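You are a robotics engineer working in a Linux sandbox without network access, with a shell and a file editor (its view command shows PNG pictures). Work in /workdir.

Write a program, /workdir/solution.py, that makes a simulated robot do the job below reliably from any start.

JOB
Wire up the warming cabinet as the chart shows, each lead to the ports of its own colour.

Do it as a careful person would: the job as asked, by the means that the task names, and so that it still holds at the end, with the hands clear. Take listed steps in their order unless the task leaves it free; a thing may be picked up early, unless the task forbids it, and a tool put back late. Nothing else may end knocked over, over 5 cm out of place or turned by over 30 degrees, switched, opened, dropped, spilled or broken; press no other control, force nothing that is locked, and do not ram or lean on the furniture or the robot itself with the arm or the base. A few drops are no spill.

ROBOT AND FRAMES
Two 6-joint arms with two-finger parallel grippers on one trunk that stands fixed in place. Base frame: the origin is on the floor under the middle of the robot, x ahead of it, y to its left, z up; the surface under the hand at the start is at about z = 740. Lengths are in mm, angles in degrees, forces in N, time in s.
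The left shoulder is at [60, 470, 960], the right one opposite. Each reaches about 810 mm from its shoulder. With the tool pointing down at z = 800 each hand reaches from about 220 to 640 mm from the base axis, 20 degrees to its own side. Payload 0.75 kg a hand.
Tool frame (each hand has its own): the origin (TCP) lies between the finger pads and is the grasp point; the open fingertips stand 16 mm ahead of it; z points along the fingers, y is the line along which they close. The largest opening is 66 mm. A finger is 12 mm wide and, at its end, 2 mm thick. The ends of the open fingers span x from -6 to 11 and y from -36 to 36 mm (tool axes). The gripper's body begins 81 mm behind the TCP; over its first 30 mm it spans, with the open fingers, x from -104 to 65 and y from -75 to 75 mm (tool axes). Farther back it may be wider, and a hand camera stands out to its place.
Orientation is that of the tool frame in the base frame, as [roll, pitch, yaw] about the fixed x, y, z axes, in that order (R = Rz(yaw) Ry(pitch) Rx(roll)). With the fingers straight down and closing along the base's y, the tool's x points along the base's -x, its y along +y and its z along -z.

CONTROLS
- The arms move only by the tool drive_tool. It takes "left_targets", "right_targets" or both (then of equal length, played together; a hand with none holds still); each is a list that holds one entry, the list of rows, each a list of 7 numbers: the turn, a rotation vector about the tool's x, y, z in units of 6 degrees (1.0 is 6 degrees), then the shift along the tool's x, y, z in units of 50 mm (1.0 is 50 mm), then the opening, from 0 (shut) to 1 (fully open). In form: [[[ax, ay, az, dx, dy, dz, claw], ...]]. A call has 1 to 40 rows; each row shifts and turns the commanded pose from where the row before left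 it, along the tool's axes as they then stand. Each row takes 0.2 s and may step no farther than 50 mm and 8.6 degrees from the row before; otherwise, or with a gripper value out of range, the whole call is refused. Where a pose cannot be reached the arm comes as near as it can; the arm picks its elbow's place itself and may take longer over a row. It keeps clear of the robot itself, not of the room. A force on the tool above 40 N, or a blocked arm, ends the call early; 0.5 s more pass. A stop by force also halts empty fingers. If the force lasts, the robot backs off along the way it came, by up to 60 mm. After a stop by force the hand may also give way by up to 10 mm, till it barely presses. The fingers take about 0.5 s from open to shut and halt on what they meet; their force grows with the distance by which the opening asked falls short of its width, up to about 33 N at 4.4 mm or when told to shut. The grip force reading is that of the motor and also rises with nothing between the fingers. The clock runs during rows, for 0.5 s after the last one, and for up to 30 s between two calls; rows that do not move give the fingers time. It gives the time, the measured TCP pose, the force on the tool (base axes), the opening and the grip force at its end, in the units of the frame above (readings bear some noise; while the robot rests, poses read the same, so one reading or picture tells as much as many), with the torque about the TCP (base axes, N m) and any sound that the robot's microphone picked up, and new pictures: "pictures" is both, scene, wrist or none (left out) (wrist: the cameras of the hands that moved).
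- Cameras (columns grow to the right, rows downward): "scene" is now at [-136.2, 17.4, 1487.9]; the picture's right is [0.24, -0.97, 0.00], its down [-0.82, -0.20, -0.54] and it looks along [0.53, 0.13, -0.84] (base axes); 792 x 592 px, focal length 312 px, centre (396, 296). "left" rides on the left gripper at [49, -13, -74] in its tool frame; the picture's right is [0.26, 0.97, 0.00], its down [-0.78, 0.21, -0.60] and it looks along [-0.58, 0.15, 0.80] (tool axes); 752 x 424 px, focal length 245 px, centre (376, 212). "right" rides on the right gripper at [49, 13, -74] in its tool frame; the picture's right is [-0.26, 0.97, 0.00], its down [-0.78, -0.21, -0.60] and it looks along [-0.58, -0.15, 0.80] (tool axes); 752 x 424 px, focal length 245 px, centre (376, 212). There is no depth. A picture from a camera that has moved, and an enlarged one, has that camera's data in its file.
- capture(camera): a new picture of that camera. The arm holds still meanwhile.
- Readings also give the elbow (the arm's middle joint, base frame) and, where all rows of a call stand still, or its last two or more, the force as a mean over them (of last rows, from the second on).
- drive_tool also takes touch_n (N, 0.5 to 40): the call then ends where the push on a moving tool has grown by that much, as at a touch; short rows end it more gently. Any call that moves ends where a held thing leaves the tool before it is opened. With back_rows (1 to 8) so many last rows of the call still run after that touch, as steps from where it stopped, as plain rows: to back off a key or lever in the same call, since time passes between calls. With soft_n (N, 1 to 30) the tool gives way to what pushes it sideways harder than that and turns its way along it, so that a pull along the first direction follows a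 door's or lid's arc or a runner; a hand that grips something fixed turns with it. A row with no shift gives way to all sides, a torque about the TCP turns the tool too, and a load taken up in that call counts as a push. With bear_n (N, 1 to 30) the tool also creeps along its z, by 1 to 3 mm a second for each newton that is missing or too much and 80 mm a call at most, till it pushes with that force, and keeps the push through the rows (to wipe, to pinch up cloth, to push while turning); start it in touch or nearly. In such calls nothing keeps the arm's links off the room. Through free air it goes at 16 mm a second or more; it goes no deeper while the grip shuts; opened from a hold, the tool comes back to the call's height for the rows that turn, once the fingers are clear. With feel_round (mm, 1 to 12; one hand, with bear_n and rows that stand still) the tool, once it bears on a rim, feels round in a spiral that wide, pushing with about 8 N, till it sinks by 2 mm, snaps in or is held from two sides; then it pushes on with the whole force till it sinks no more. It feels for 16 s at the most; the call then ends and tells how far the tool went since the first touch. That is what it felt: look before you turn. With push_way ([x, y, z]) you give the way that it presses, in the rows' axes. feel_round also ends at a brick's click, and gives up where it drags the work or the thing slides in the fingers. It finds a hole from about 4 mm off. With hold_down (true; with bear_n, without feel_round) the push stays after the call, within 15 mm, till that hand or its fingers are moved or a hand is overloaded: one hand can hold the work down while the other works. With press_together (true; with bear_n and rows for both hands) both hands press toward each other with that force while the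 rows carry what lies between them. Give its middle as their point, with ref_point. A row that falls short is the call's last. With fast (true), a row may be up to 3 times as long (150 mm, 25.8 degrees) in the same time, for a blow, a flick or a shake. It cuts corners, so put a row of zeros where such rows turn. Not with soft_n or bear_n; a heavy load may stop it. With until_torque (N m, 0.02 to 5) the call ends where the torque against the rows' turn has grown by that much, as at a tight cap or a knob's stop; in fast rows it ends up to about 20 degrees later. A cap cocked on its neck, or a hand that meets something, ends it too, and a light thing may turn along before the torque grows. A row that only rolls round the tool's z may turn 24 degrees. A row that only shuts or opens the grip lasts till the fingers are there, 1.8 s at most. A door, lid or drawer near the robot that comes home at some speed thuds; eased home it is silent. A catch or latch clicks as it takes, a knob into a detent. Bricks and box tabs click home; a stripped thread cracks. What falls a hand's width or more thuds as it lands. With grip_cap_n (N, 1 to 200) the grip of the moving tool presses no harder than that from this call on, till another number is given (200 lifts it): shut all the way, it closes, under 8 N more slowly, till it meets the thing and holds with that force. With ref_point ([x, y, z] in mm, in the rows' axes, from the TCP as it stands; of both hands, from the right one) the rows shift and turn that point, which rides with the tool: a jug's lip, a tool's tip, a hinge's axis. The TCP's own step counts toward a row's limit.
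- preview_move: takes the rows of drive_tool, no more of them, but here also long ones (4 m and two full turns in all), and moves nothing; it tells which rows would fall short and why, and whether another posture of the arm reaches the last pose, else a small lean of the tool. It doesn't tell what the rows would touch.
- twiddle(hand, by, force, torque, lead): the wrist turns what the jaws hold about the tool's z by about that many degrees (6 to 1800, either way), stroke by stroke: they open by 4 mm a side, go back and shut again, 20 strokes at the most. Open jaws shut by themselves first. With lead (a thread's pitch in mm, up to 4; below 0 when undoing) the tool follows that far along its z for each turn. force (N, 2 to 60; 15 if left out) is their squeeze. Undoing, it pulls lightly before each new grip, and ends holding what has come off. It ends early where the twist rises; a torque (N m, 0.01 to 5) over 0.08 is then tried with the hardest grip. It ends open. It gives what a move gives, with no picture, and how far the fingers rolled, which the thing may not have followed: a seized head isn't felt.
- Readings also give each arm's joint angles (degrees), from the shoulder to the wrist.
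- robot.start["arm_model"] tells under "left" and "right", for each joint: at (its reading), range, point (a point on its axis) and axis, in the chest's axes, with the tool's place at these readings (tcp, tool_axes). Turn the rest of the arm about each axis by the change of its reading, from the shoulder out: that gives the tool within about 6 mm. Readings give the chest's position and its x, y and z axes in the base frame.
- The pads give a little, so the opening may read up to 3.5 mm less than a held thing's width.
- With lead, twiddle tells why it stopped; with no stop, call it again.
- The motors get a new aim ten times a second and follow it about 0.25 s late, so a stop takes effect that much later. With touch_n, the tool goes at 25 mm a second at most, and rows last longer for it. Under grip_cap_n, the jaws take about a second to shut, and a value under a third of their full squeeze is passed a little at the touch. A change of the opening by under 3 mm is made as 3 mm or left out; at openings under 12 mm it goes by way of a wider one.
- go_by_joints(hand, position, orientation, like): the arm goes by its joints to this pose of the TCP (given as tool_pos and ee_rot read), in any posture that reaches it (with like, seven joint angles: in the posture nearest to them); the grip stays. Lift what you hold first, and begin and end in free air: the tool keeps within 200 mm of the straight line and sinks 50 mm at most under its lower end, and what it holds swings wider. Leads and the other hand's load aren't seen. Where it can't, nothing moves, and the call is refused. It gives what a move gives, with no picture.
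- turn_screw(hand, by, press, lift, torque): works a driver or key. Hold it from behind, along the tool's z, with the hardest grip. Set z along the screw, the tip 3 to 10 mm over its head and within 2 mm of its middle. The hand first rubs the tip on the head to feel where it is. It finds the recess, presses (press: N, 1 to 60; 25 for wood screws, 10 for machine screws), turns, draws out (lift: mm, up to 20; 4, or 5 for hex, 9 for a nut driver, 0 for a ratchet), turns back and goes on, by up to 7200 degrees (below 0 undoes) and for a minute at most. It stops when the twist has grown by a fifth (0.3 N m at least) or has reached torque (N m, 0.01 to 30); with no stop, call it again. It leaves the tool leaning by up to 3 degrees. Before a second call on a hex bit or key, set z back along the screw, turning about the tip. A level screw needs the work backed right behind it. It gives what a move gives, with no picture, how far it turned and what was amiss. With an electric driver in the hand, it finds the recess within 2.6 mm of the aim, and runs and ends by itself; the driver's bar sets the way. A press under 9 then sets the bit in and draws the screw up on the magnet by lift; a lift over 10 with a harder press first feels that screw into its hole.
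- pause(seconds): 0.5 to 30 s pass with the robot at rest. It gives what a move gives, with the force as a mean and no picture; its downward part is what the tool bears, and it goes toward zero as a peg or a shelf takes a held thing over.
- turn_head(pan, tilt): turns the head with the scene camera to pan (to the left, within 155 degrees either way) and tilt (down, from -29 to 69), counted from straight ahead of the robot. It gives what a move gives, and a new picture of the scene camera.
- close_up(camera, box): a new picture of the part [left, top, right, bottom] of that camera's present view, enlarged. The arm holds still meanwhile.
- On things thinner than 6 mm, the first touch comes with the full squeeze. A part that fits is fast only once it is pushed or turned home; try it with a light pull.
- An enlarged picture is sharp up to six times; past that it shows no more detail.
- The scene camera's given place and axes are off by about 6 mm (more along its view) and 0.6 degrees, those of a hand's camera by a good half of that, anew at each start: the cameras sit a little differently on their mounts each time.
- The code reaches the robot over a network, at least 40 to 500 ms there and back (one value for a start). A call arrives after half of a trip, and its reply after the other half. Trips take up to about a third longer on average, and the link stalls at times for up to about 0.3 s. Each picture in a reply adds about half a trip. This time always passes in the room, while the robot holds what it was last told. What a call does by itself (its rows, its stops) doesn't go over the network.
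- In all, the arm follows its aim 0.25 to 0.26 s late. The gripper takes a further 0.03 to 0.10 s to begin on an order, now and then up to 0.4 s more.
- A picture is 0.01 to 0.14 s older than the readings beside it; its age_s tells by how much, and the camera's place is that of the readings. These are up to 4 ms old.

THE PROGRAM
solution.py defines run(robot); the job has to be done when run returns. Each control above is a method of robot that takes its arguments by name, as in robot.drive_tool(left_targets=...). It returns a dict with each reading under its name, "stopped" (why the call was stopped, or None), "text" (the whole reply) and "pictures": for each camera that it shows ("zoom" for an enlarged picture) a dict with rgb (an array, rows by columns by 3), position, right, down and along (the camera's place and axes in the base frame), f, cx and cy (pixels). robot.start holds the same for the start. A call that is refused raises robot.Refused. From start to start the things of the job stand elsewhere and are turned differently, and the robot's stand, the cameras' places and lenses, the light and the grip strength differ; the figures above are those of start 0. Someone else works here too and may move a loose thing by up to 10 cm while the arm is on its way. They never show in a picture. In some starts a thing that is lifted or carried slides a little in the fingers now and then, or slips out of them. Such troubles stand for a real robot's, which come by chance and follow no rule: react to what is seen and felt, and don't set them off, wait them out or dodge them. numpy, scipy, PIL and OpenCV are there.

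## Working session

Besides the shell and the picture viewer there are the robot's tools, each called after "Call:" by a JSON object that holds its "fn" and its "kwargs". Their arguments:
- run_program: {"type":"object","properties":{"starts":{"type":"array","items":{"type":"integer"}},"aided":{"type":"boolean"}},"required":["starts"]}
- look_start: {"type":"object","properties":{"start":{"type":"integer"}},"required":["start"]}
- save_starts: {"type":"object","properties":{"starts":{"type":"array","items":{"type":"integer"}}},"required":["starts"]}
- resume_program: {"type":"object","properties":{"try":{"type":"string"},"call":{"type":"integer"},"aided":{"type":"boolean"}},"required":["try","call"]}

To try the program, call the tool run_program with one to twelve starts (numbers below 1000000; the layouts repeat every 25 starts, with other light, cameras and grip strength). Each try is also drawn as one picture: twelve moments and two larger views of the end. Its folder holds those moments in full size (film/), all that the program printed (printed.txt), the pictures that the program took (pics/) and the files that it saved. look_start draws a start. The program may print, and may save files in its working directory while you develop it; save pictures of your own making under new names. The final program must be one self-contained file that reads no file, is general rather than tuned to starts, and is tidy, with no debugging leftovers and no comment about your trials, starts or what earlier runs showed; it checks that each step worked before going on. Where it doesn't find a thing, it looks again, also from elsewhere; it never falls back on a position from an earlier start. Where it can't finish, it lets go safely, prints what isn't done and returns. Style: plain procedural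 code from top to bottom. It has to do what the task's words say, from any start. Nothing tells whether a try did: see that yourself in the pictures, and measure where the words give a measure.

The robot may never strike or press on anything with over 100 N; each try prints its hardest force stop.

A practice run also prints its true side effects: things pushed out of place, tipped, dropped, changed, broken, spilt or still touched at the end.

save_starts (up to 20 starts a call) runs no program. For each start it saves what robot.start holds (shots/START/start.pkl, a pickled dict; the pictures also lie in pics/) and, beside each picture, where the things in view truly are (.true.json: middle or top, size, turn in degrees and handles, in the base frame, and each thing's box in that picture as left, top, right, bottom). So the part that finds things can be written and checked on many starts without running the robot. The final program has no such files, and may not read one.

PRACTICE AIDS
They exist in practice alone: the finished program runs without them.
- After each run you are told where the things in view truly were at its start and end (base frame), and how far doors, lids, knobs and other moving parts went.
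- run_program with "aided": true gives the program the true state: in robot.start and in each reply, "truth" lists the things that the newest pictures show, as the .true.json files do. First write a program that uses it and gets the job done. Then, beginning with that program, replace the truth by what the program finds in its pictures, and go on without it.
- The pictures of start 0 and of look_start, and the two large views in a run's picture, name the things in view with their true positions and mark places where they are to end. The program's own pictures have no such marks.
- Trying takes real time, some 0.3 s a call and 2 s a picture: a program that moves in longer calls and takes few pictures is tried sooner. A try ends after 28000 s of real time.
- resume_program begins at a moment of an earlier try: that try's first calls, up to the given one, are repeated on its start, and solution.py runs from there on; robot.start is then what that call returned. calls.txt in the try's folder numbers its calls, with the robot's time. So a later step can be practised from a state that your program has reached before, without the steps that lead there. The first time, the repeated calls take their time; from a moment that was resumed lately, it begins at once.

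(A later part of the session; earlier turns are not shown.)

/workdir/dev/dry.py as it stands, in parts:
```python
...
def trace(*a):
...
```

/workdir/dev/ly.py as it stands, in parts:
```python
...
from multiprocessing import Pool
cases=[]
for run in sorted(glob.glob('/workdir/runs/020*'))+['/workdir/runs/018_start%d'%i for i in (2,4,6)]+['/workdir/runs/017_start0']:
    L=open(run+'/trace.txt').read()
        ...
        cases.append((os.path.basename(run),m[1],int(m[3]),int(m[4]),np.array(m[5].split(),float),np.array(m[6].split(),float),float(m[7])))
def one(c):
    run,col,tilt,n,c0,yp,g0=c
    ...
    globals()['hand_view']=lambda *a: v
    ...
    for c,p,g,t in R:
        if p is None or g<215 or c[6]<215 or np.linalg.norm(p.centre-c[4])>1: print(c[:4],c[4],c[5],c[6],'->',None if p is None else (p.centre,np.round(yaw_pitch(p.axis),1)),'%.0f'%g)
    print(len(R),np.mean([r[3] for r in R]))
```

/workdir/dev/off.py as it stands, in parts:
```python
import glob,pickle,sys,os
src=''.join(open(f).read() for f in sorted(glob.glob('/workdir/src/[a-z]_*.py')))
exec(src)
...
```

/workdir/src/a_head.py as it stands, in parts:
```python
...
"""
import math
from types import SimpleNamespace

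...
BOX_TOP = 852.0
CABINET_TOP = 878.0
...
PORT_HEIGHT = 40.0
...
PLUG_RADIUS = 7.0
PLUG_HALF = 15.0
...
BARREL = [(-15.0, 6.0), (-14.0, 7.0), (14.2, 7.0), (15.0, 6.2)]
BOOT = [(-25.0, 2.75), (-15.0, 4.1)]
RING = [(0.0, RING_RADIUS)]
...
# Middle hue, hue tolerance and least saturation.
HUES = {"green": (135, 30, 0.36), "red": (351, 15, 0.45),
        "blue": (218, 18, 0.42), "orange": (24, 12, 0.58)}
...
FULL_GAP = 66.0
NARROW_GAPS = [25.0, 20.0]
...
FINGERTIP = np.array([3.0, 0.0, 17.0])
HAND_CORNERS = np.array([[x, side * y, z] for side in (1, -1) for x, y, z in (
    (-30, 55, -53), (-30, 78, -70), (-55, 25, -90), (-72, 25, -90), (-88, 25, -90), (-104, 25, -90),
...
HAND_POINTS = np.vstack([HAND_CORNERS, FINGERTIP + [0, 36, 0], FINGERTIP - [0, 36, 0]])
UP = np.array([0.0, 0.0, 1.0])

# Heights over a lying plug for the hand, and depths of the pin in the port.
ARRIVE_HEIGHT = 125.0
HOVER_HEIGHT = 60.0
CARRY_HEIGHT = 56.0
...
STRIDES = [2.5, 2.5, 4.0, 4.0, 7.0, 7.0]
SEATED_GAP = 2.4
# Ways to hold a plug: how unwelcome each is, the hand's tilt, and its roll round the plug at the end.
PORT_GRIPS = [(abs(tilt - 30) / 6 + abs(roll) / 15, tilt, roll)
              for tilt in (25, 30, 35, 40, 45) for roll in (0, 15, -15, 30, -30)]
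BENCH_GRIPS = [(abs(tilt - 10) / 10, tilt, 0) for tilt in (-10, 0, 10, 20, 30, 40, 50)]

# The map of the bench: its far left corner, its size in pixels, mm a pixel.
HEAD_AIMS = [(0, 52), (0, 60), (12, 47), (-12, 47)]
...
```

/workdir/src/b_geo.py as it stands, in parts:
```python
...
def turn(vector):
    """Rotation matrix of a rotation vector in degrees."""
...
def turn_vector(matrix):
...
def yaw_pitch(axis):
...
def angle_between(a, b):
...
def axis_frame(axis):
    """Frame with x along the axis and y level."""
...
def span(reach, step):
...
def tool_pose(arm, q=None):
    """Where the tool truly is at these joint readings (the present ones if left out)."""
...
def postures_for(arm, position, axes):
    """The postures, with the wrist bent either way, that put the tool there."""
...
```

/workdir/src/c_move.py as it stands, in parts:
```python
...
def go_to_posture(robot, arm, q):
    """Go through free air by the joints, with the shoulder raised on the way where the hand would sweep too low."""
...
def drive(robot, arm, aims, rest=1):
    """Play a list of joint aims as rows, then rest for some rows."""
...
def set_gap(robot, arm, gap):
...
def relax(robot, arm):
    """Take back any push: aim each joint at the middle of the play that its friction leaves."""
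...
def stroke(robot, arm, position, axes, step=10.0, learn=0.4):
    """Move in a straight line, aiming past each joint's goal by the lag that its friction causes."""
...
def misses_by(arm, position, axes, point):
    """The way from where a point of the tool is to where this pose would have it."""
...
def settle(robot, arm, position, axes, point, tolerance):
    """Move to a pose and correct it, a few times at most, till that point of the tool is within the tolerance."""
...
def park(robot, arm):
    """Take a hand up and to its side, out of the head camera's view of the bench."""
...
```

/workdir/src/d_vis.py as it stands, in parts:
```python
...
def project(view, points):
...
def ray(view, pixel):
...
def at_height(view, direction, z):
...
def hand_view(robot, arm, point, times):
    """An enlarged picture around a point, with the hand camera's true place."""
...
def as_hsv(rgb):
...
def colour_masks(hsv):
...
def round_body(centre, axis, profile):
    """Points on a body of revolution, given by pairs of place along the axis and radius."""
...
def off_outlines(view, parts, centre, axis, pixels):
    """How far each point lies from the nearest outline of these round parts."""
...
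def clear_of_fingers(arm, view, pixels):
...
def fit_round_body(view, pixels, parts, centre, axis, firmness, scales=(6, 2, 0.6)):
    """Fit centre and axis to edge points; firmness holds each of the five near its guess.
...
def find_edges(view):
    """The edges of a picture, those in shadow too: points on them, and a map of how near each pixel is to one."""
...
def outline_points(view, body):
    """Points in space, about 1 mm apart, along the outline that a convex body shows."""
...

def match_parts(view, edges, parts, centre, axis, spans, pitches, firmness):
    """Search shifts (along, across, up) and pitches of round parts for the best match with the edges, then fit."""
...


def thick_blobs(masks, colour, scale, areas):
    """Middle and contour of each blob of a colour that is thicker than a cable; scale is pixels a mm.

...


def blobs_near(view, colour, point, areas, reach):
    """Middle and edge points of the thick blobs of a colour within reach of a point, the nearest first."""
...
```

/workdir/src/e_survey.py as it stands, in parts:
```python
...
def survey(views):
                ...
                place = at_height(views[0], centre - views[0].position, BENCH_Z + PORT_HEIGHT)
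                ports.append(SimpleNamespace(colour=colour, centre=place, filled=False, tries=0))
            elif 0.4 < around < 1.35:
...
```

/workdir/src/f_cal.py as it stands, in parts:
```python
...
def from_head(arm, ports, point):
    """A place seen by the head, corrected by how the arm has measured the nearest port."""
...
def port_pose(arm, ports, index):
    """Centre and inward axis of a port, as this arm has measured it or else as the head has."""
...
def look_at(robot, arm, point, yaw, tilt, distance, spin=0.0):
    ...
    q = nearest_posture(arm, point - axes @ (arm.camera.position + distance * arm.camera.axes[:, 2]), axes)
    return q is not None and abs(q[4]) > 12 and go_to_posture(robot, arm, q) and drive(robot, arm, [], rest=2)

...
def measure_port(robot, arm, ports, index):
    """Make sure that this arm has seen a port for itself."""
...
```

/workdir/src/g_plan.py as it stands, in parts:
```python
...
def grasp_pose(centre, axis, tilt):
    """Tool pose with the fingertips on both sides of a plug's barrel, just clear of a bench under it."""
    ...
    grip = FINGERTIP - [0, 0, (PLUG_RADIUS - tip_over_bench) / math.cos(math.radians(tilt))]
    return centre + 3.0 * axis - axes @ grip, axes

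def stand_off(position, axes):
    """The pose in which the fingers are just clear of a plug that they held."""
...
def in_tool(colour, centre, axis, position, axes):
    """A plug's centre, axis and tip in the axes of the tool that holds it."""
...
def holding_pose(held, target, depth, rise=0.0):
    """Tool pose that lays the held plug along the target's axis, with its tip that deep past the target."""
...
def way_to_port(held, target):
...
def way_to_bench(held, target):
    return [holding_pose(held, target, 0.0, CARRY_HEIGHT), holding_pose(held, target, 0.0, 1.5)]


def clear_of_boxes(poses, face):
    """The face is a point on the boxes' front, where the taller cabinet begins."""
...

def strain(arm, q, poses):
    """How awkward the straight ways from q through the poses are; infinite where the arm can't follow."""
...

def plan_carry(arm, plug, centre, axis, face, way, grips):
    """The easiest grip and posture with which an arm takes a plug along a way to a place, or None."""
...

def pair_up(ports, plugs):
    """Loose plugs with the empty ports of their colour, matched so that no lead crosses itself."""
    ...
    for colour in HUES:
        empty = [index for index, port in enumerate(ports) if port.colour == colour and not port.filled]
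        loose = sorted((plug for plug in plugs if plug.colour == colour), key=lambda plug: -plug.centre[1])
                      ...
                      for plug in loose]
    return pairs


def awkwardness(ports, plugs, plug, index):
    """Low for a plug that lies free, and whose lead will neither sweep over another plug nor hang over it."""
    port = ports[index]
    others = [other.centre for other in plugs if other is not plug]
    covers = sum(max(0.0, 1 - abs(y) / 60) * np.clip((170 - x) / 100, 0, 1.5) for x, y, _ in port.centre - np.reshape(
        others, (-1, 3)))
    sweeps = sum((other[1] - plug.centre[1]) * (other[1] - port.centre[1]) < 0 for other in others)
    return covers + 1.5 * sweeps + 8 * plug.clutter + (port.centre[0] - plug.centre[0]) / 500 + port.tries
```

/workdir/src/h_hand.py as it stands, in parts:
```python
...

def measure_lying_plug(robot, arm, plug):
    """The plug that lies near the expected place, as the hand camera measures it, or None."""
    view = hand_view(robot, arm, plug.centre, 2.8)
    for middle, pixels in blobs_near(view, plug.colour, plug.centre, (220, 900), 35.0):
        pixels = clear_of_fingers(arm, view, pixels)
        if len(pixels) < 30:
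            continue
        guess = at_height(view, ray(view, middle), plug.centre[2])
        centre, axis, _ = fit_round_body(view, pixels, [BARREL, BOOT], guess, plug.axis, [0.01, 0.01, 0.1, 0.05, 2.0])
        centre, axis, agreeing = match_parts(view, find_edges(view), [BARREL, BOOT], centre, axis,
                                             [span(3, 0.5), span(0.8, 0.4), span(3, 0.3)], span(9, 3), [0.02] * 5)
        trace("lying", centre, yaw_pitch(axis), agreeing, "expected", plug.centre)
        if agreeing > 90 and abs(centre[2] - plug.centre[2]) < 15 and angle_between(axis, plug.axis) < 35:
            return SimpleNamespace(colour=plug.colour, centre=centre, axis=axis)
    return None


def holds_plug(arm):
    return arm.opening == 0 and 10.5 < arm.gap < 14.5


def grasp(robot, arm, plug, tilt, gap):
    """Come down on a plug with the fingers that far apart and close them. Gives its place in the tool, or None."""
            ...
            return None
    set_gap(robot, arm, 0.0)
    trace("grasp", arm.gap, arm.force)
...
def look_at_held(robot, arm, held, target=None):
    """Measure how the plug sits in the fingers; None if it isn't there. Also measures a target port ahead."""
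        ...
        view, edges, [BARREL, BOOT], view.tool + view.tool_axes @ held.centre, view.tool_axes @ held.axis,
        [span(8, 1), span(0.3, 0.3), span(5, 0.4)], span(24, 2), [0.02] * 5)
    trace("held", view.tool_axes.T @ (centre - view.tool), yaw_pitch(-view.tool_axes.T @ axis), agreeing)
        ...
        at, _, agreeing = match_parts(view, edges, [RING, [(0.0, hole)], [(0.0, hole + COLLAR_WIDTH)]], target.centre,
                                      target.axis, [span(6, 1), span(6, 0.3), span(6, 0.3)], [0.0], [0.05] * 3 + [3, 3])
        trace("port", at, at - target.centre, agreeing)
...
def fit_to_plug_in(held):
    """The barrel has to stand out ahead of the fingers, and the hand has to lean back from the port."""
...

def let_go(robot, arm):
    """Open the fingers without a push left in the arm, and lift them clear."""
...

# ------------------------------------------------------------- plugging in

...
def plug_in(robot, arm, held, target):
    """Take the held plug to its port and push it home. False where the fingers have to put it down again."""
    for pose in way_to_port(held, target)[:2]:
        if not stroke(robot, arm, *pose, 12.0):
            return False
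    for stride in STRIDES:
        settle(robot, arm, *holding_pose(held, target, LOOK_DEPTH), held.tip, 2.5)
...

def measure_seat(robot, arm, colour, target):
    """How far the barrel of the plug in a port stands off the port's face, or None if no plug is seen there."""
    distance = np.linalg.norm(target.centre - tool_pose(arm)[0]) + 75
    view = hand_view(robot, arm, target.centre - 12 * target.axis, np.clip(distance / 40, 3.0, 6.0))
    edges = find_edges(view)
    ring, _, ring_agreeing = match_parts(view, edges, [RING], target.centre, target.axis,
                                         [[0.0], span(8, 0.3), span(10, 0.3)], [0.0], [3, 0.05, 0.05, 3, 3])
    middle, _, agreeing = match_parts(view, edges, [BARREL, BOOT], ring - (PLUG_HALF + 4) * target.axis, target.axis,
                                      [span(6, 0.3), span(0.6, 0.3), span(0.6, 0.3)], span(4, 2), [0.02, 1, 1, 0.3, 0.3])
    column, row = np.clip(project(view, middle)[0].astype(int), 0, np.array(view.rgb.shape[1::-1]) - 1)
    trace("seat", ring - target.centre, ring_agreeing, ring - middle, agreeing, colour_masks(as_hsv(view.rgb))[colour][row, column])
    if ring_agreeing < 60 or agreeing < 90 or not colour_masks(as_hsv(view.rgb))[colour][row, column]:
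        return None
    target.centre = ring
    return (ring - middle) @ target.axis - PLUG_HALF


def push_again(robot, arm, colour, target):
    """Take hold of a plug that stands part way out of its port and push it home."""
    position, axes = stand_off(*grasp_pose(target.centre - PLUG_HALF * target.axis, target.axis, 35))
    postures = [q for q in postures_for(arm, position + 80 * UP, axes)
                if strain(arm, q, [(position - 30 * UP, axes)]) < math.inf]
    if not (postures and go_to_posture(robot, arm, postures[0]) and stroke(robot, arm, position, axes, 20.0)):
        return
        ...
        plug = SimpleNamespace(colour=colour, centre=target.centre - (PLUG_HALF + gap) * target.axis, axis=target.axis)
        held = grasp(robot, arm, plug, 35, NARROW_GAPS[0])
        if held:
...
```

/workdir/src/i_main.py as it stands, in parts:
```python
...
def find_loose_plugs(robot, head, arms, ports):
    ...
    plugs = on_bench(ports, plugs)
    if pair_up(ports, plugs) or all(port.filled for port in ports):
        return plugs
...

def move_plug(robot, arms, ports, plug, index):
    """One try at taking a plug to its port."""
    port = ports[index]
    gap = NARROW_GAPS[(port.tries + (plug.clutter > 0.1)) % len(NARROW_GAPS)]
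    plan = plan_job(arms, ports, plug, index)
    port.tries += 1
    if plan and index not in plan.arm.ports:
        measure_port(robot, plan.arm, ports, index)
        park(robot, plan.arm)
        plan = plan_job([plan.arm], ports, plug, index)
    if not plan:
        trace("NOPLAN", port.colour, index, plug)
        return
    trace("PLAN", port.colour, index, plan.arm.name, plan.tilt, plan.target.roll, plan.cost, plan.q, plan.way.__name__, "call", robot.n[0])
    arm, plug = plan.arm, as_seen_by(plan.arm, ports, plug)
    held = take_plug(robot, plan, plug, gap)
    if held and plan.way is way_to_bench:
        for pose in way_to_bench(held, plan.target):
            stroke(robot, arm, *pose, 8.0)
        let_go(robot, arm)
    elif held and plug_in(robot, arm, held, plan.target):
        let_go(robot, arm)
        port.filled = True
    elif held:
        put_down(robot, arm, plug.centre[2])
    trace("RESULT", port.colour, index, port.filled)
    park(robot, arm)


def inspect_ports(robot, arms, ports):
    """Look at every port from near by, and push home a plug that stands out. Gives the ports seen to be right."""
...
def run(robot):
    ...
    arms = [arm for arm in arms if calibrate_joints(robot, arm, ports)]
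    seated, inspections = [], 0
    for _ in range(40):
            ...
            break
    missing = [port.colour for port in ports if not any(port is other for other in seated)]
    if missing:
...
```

View /workdir/dev/a.png

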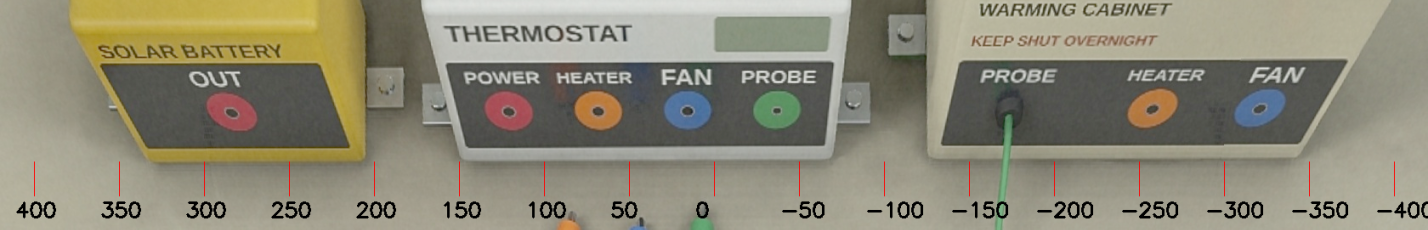

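```bash
cd /workdir && cp -r src src_v21 && python3 - <<'EOF'
def sub(p, old, new, n=1):
    p='/workdir/src/'+p; s=open(p).read(); assert s.count(old)>=1, (p, old); open(p,'w').write(s.replace(old,new,n))
def cut(p, a, b, new):
    p='/workdir/src/'+p; s=open(p).read(); i=s.index(a); j=s.index(b,i) if b else len(s); open(p,'w').write(s[:i]+new+s[j:])

sub('a_head.py','"red": (351, 15, 0.45)','"red": (353, 17, 0.45)')
cut('a_head.py','HAND_CORNERS =','UP = np.array','''# Corners of the hand with the fingers nearly shut, and with the open fingertips as well.
HAND_CORNERS = np.array([[x, side * y, z] for side in (1, -1) for x, y, z in (
    (-2, 15, 17), (-15, 34, -18), (-30, 55, -53), (-30, 78, -70), (-55, 25, -90), (-72, 25, -90), (-88, 25, -90),
    (-104, 25, -90), (25, 78, -95), (65, 25, -111))], float)
HAND_POINTS = np.vstack([HAND_CORNERS, FINGERTIP + [0, 36, 0], FINGERTIP - [0, 36, 0]])
''')
cut('a_head.py','# Ways to hold a plug','# The map of the bench','''# Ways to hold a plug: how unwelcome each is, the hand's tilt, the angle by which the closing fingers
# turn the plug on the bench, and the hand's roll round the plug at the end.
PORT_GRIPS = [(abs(tilt - 30) / 6 + abs(skew) / 5 + abs(roll) / 15, tilt, skew, roll)
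              for tilt in (25, 30, 35, 40, 45) for skew in (0, 15, -15, 30, -30) for roll in (0, 15, -15, 30, -30)]
BENCH_GRIPS = [(8 + abs(tilt - 10) / 10 + abs(skew) / 5, tilt, skew, 0)
               for tilt in (-10, 0, 10, 20, 30, 40, 50) for skew in (0, 20, -20, 40, -40)]
MOST_TRIES = 8

''')

# ---- matching with yaw as well
cut('d_vis.py','def match_parts','def thick_blobs','''def match_parts(view, edges, parts, centre, axis, spans, firmness):
    """Search for the pose of round parts that matches the edges best, then fit it.

    The spans are the shifts along, across and up, and the turns in yaw and pitch, that are tried."""
    pixels, nearness = edges
    frame = axis_frame(axis)
    points = np.vstack([outline_points(view, round_body(centre, axis, part)) for part in parts]) - centre
    shifts = np.stack(np.meshgrid(*spans[:3]), -1).reshape(-1, 3) @ frame.T
    best = (-1.0, None, None)
    for yaw, pitch in itertools.product(*spans[3:]):
        turned = turn(yaw * frame[:, 2] + pitch * frame[:, 1])
        seen = project(view, (centre + shifts[:, None] + points @ turned.T).reshape(-1, 3)).astype(int)
        seen = np.clip(seen, 0, np.array(nearness.shape[::-1]) - 1)
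        scores = nearness[seen[:, 1], seen[:, 0]].reshape(len(shifts), -1).mean(1)
        if scores.max() > best[0]:
            best = (scores.max(), centre + shifts[scores.argmax()], turned @ axis)
    near = pixels[np.abs(off_outlines(view, parts, best[1], best[2], pixels)) < 6]
    if len(near) < 30:
        return centre, axis, 0.0
    return fit_round_body(view, near, parts, best[1], best[2], firmness, (2, 0.6))


''')
sub('a_head.py','import math\n','import itertools\nimport math\n')
sub('e_survey.py','filled=False, tries=0)','filled=False, tries=[])')

# ---- planning
cut('g_plan.py','def clear_of_boxes','def strain','''def clear_of_boxes(arm, ports, poses):
    """The row of boxes ends a little past the outer ports; the taller cabinet begins right of the green one."""
    places = [port_pose(arm, ports, index)[0] for index in range(len(ports))]
    green = next(place for place, port in zip(places, ports) if port.colour == "green")
    x, y, z = np.vstack([position + HAND_CORNERS @ axes.T for position, axes in poses]).T
    beside = (y > places[0][1] + 78) | (y < places[-1][1] - 55)
    return np.all((x < arm.face - 3) | beside | (z > np.where(y < green[1] - 70, CABINET_TOP, BOX_TOP)))


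''')
cut('g_plan.py','def plan_carry','def pair_up','''def turned_in_grip(plug, skew):
    """A lying plug as it ends up when fingers that stand askew close on it."""
    axis = turn(skew * UP) @ plug.axis
    return SimpleNamespace(colour=plug.colour, centre=plug.centre + GRIP_AHEAD * (plug.axis - axis), axis=axis)


def as_seen_by(arm, ports, plug):
    return SimpleNamespace(colour=plug.colour, centre=from_head(arm, ports, plug.centre), axis=plug.axis)


def plan_job(arms, ports, plug, index):
    """The easiest way to take a plug to its port, or else to lay it where it is easier to take; None if there is none.

    Grips like those that were tried for this port before count as harder."""
    options = [(effort + sum(3 * (arm is tried.arm and abs(tilt - tried.tilt) <= 5 and skew == tried.skew)
                             + (way is tried.way) for tried in ports[index].tries if tried), arm, way, tilt, skew, roll)
               for way, grips in ((way_to_port, PORT_GRIPS), (way_to_bench, BENCH_GRIPS))
               for effort, tilt, skew, roll in grips for arm in arms]
    best = None
    for effort, arm, way, tilt, skew, roll in sorted(options, key=lambda option: option[0]):
        if best and effort >= best.cost:
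            break
        centre, axis = port_pose(arm, ports, index)
        if way is way_to_bench:
            centre = centre - 45 * axis - (PORT_HEIGHT - PLUG_RADIUS) * UP
        target = SimpleNamespace(centre=centre, axis=axis, roll=roll)
        lying = turned_in_grip(as_seen_by(arm, ports, plug), skew)
        position, axes = grasp_pose(lying.centre, lying.axis, tilt)
        poses = [(position + height * UP, axes) for height in (0.0, CARRY_HEIGHT)]
        poses += way(in_tool(lying.colour, lying.centre, lying.axis, position, axes), target)
        if not clear_of_boxes(arm, ports, poses):
            continue
        for q in postures_for(arm, position + ARRIVE_HEIGHT * UP, axes):
            cost = effort + strain(arm, q, poses) + np.abs(q[[3, 5]]).max() / 200
            if cost < (best.cost if best else math.inf):
                best = SimpleNamespace(cost=cost, arm=arm, q=q, way=way, tilt=tilt, skew=skew, target=target)
    return best


''')
sub('g_plan.py','centre + 3.0 * axis - axes @ grip','centre + GRIP_AHEAD * axis - axes @ grip')
sub('a_head.py','ARRIVE_HEIGHT = 125.0\n','ARRIVE_HEIGHT = 125.0\n')
sub('a_head.py','MOST_TRIES = 8\n','GRIP_AHEAD = 3.0\nMOST_TRIES = 8\n')
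sub('g_plan.py',"if port.colour == colour and not port.filled]","if port.colour == colour and not port.filled]")
sub('g_plan.py',"    return pairs\n","    return [(plug, index) for plug, index in pairs if len(ports[index].tries) < MOST_TRIES]\n")
cut('g_plan.py','def awkwardness',None,'''def awkwardness(ports, plugs, plug, index):
    """Low for a plug that lies free, and whose lead will neither sweep over another plug nor come to hang by one."""
    port = ports[index]
    other_end = [other.centre[1] for other in ports if other.colour == port.colour and other is not port]
    side = 1 if other_end and other_end[0] > port.centre[1] else -1
    back = np.linspace(30, 200, 18)
    lead = port.centre[:2] + np.column_stack([-back, side * 130 * (back / 200) ** 4])
    others = [other.centre[:2] for other in plugs if other is not plug]
    covers = sum(max(0.0, 1 - np.linalg.norm(lead - other, axis=1).min() / 45) for other in others)
    sweeps = sum((other[1] - plug.centre[1]) * (other[1] - port.centre[1]) < 0 for other in others)
    return 3 * covers + sweeps + 8 * plug.clutter + (port.centre[0] - plug.centre[0]) / 200 + 2 * len(port.tries)


''')

# ---- handling
cut('h_hand.py','def measure_lying_plug','def holds_plug','''def measure_lying_plug(robot, arm, plug):
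    """The plug that lies near the expected place, as the hand camera measures it, or None."""
    view = hand_view(robot, arm, plug.centre, 2.8)
    for middle, pixels in blobs_near(view, plug.colour, plug.centre, (90, 900), 35.0):
        pixels = clear_of_fingers(arm, view, pixels)
        if len(pixels) < 30:
            continue
        guess = at_height(view, ray(view, middle), plug.centre[2])
        centre, axis, _ = fit_round_body(view, pixels, [BARREL, BOOT], guess, plug.axis, [0.01, 0.01, 3.0, 0.2, 2.0])
        centre, axis, agreeing = match_parts(view, find_edges(view), [BARREL, BOOT], centre, axis,
                                             [span(5, 0.6), span(1.6, 0.4), span(4, 0.5), span(5, 2.5), span(12, 4)],
                                             [0.02] * 5)
        trace("lying", centre, yaw_pitch(axis), agreeing, "expected", plug.centre)
        if agreeing > 110 and -5 < centre[2] - plug.centre[2] < 10 and angle_between(axis, plug.axis) < 30:
            return SimpleNamespace(colour=plug.colour, centre=centre, axis=axis)
    return None


''')
cut('h_hand.py','def grasp(','    set_gap(robot, arm, 0.0)','''def grasp(robot, arm, plug, tilt):
    """Come down on a plug and close the fingers. Gives its place in the tool, or None."""
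    position, axes = grasp_pose(plug.centre, plug.axis, tilt)
    for height, tolerance in ((18.0, np.array([2.0, 2.0, 5.0])), (0.0, np.array([2.0, 2.0, 1.3]))):
        settle(robot, arm, position + height * UP, axes, FINGERTIP, tolerance)
        if np.any(np.abs(misses_by(arm, position + height * UP, axes, FINGERTIP)) > tolerance + 1.5):
            return None
''')
sub('h_hand.py',"[span(8, 1), span(0.3, 0.3), span(5, 0.4)], span(24, 2), [0.02] * 5)","[span(8, 1), span(0.3, 0.3), span(5, 0.4), span(2, 2), span(24, 2)], [0.02] * 5)")
sub('h_hand.py',"target.axis, [span(6, 1), span(6, 0.3), span(6, 0.3)], [0.0], [0.05] * 3 + [3, 3])","target.axis, [span(6, 1), span(6, 0.3), span(6, 0.3), [0], [0]], [0.05] * 3 + [3, 3])")
cut('h_hand.py','def let_go','# ------------------------------------------------------------- plugging in','''def carry(robot, arm, position, axes):
    """Move a held plug in short stages; False where it slips out or something holds its lead back."""
    start, start_axes = tool_pose(arm)
    twist = turn_vector(axes @ start_axes.T)
    count = math.ceil(max(np.linalg.norm(position - start) / 20, np.linalg.norm(twist) / 12, 1))
    for share in np.arange(1, count + 1) / count:
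        pose = start + share * (position - start), turn(share * twist) @ start_axes
        if not stroke(robot, arm, *pose, 7.0, 0.2) or not holds_plug(arm):
            return False
        trace("carry", misses_by(arm, *pose, FINGERTIP), arm.force)
        if np.linalg.norm(misses_by(arm, *pose, FINGERTIP)) > SNAG:
            return False
    return True


def let_go(robot, arm):
    """Open the fingers without a push left in the arm, and lift them clear."""
    relax(robot, arm)
    set_gap(robot, arm, NARROW_GAPS[0])
    stroke(robot, arm, *stand_off(*tool_pose(arm)), 8.0)


def put_down(robot, arm, plug_height):
    """Draw back from the boxes, lower whatever the fingers still hold to just over the bench and let go."""
    relax(robot, arm)
    position, axes = tool_pose(arm)
    position[0] = min(position[0], arm.face - 75)
    if arm.gap > 1.5:
        stroke(robot, arm, position, axes, 5.0, 0.0)
    position[2] = plug_height + 1 - (axes @ FINGERTIP)[2]
    if arm.gap > 1.5:
        stroke(robot, arm, position, axes, 5.0, 0.0)
    let_go(robot, arm)


def take_plug(robot, plan, plug, gap):
    """Measure a plug from above, take it and lift it. Gives its place in the tool, or None."""
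    arm, turned = plan.arm, turned_in_grip(plug, plan.skew)
    position, axes = grasp_pose(turned.centre, turned.axis, plan.tilt)
    hover = HOVER_HEIGHT - 1.5 * max(0.0, plan.tilt - 30)
    if not (set_gap(robot, arm, gap + abs(plan.skew) / 4) and go_to_posture(robot, arm, plan.q)
            and stroke(robot, arm, position + hover * UP, axes, 15.0)):
        return None
    plug = measure_lying_plug(robot, arm, plug)
    if not plug:
        return None
    held = grasp(robot, arm, turned_in_grip(plug, plan.skew), plan.tilt)
    if not held:
        let_go(robot, arm)
        return None
    position, axes = tool_pose(arm)
    held = carry(robot, arm, position + CARRY_HEIGHT * UP, axes) and look_at_held(robot, arm, held)
    if not held:
        put_down(robot, arm, plug.centre[2])
    return held


''')
sub('h_hand.py','''    for pose in way_to_port(held, target)[:2]:
        if not stroke(robot, arm, *pose, 12.0):
            return False
''','''    if not fit_to_plug_in(held) or not all(carry(robot, arm, *pose) for pose in way_to_port(held, target)[:2]):
        return False
''')
cut('h_hand.py','def measure_seat','def push_again','''def measure_seat(robot, arm, colour, target):
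    """How far the barrel of the plug in a port stands off the port's face, or None if no plug is seen there."""
    distance = np.linalg.norm(target.centre - tool_pose(arm)[0]) + 75
    view = hand_view(robot, arm, target.centre - 12 * target.axis, np.clip(distance / 40, 3.0, 6.0))
    edges = find_edges(view)
    ring, _, ring_agreeing = match_parts(view, edges, [RING], target.centre, target.axis,
                                         [[0], span(8, 0.3), span(10, 0.3), [0], [0]], [3, 0.05, 0.05, 3, 3])
    middle, _, agreeing = match_parts(view, edges, [BARREL, BOOT], ring - (PLUG_HALF + 4) * target.axis, target.axis,
                                      [span(6, 0.3), span(0.9, 0.3), span(0.6, 0.3), span(4, 2), span(4, 2)],
                                      [0.02, 1, 1, 0.3, 0.3])
    column, row = np.clip(project(view, middle)[0].astype(int), 0, np.array(view.rgb.shape[1::-1]) - 1)
    coloured = colour_masks(as_hsv(view.rgb))[colour][max(row - 20, 0):row + 20, max(column - 20, 0):column + 20]
    sight = np.column_stack([-target.axis, view.position - middle])
    gap = np.linalg.lstsq(sight, view.position - ring, rcond=None)[0][0] - PLUG_HALF
    trace("seat", ring - target.centre, ring_agreeing, gap, agreeing, coloured.mean())
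    if ring_agreeing < 60 or agreeing < 90 or coloured.mean() < 0.3:
        return None
    target.centre = ring
    return gap


''')
sub('h_hand.py',"    if not (postures and go_to_posture(robot, arm, postures[0]) and stroke(robot, arm, position, axes, 20.0)):","    if not (postures and set_gap(robot, arm, NARROW_GAPS[0]) and go_to_posture(robot, arm, postures[0])\n            and stroke(robot, arm, position, axes, 15.0)):")
sub('h_hand.py',"held = grasp(robot, arm, plug, 35, NARROW_GAPS[0])","held = grasp(robot, arm, plug, 35)")
sub('a_head.py','SEATED_GAP = 2.4\n','SEATED_GAP = 2.4\n# A carrying hand that stays this far behind its aim is being held back.\nSNAG = 9.0\n')
sub('f_cal.py',"    return q is not None and abs(q[4]) > 12 and go_to_posture(robot, arm, q) and drive(robot, arm, [], rest=2)","    return q is not None and abs(q[4]) > 12 and go_to_posture(robot, arm, q) and set_gap(robot, arm, FULL_GAP)")

# ---- main
cut('i_main.py','def move_plug','def inspect_ports','''def move_plug(robot, arms, ports, plug, index):
    """One try at taking a plug to its port."""
    port = ports[index]
    gap = NARROW_GAPS[(len(port.tries) + (plug.clutter > 0.1)) % len(NARROW_GAPS)]
    plan = plan_job(arms, ports, plug, index)
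    if plan and index not in plan.arm.ports:
        measure_port(robot, plan.arm, ports, index)
        park(robot, plan.arm)
        plan = plan_job([plan.arm], ports, plug, index)
    port.tries.append(plan)
    if not plan:
        trace("NOPLAN", port.colour, index, plug)
        return
    trace("PLAN", port.colour, index, plan.arm.name, plan.tilt, plan.skew, plan.target.roll, plan.cost, plan.q, plan.way.__name__, "call", robot.n[0])
    arm, plug = plan.arm, as_seen_by(plan.arm, ports, plug)
    held = take_plug(robot, plan, plug, gap)
    if held and plan.way is way_to_port and plug_in(robot, arm, held, plan.target):
        port.filled = True
        let_go(robot, arm)
    elif held and plan.way is way_to_bench and all(carry(robot, arm, *pose) for pose in way_to_bench(held, plan.target)):
        let_go(robot, arm)
    elif held:
        put_down(robot, arm, plug.centre[2])
    trace("RESULT", port.colour, index, port.filled)
    park(robot, arm)


''')
cut('i_main.py','    seated, inspections = [], 0','    missing =','''    for _ in range(3):
        while True:
            plugs = find_loose_plugs(robot, head, arms, ports)
            pairs = pair_up(ports, plugs)
            if not pairs:
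                break
            move_plug(robot, arms, ports, *min(pairs, key=lambda pair: awkwardness(ports, plugs, *pair)))
        seated = inspect_ports(robot, arms, ports)
        if len(seated) == len(ports):
            break
''')
sub('i_main.py','all(port.filled for port in ports):','all(port.filled or len(port.tries) >= MOST_TRIES for port in ports):')
sub('g_plan.py','holding_pose(held, target, 0.0, 1.5)]','holding_pose(held, target, 0.0, 2.5)]')
EOF
sed -i "s#cases=\[\]#cases=[]; RUNS=sorted(glob.glob('/workdir/runs/02[01]*'))#; s#for run in sorted(glob.glob('/workdir/runs/020\*'))+#for run in RUNS+#; s/Pool(4)/Pool(2)/; s/g<215 or c\[6\]<215 or np.linalg.norm(p.centre-c\[4\])>1:/g<c[6]-25 or g<160 or np.linalg.norm(p.centre-c[4])>1.5:/" dev/ly.py
python3 - <<'EOF'
s=open('/workdir/dev/ly.py').read()
s=s.replace("def one(c):","cases=[c for c in cases if not (c[0]=='021_start21' and c[3]>36)]+[('021_start20','blue',45,30,np.zeros(3),np.array([30.,0]),0),('021_start21','red',45,15,np.zeros(3),np.array([-12.,0]),0)]\ndef one(c):")
open('/workdir/dev/ly.py','w').write(s)
EOF
OMP_NUM_THREADS=1 timeout 550 python3 dev/ly.py
```

```text
('020_start10', 'red', 45, 21) [365.91 283.88 747.35] [-22.48 -11.85] 71.96 -> (array([360.05, 286.41, 748.22]), array([-25.1,  -0.3])) 207
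('020_start11', 'red', 30, 15) [378.54 359.92 747.08] [ 9.65 -6.5 ] 166.74 -> (array([377.15, 359.61, 747.71]), array([8.4, 0.2])) 246
('021_start21', 'blue', 30, 22) [ 390.45 -197.94  742.66] [-9.61  3.71] 149.4 -> (array([ 387.49, -197.21,  746.71]), array([-9.8, -0.5])) 222
('021_start21', 'red', 30, 34) [464.86 363.37 722.18] [28.85 12.76] 139.54 -> (array([449.55, 348.56, 747.38]), array([30.9,  0.1])) 254
('021_start21', 'red', 30, 35) [460.91 360.15 724.24] [31.51  6.36] 93.4 -> (array([449.73, 348.5 , 747.3 ]), array([31. ,  0.1])) 248
('021_start21', 'red', 30, 36) [467.24 364.37 720.49] [29.03 13.15] 135.36 -> (array([449.86, 348.45, 747.59]), array([30.9,  0.1])) 248
('018_start2', 'blue', 40, 15) [ 389.5  -287.67  746.75] [12.72 -6.4 ] 147.29 -> (array([ 387.79, -288.01,  747.25]), array([13.8,  0. ])) 182
('018_start6', 'red', 40, 15) [458.81 226.21 747.55] [-27.62  -6.37] 155.02 -> (array([458.8 , 226.21, 747.56]), array([-27.6,  -6.4])) 154
('018_start6', 'orange', 45, 36) [ 382.18 -437.86  748.33] [-3.62 -3.84] 104.58 -> None 105
('021_start20', 'blue', 45, 30) [0. 0. 0.] [30.  0.] 0 -> (array([ 366.79, -259.98,  748.01]), array([29.9, -5.2])) 199
('021_start21', 'red', 45, 15) [0. 0. 0.] [-12.   0.] 0 -> (array([450.6 , 356.59, 747.44]), array([-11.8,  -0.4])) 202
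175 0.9199331651415144
```

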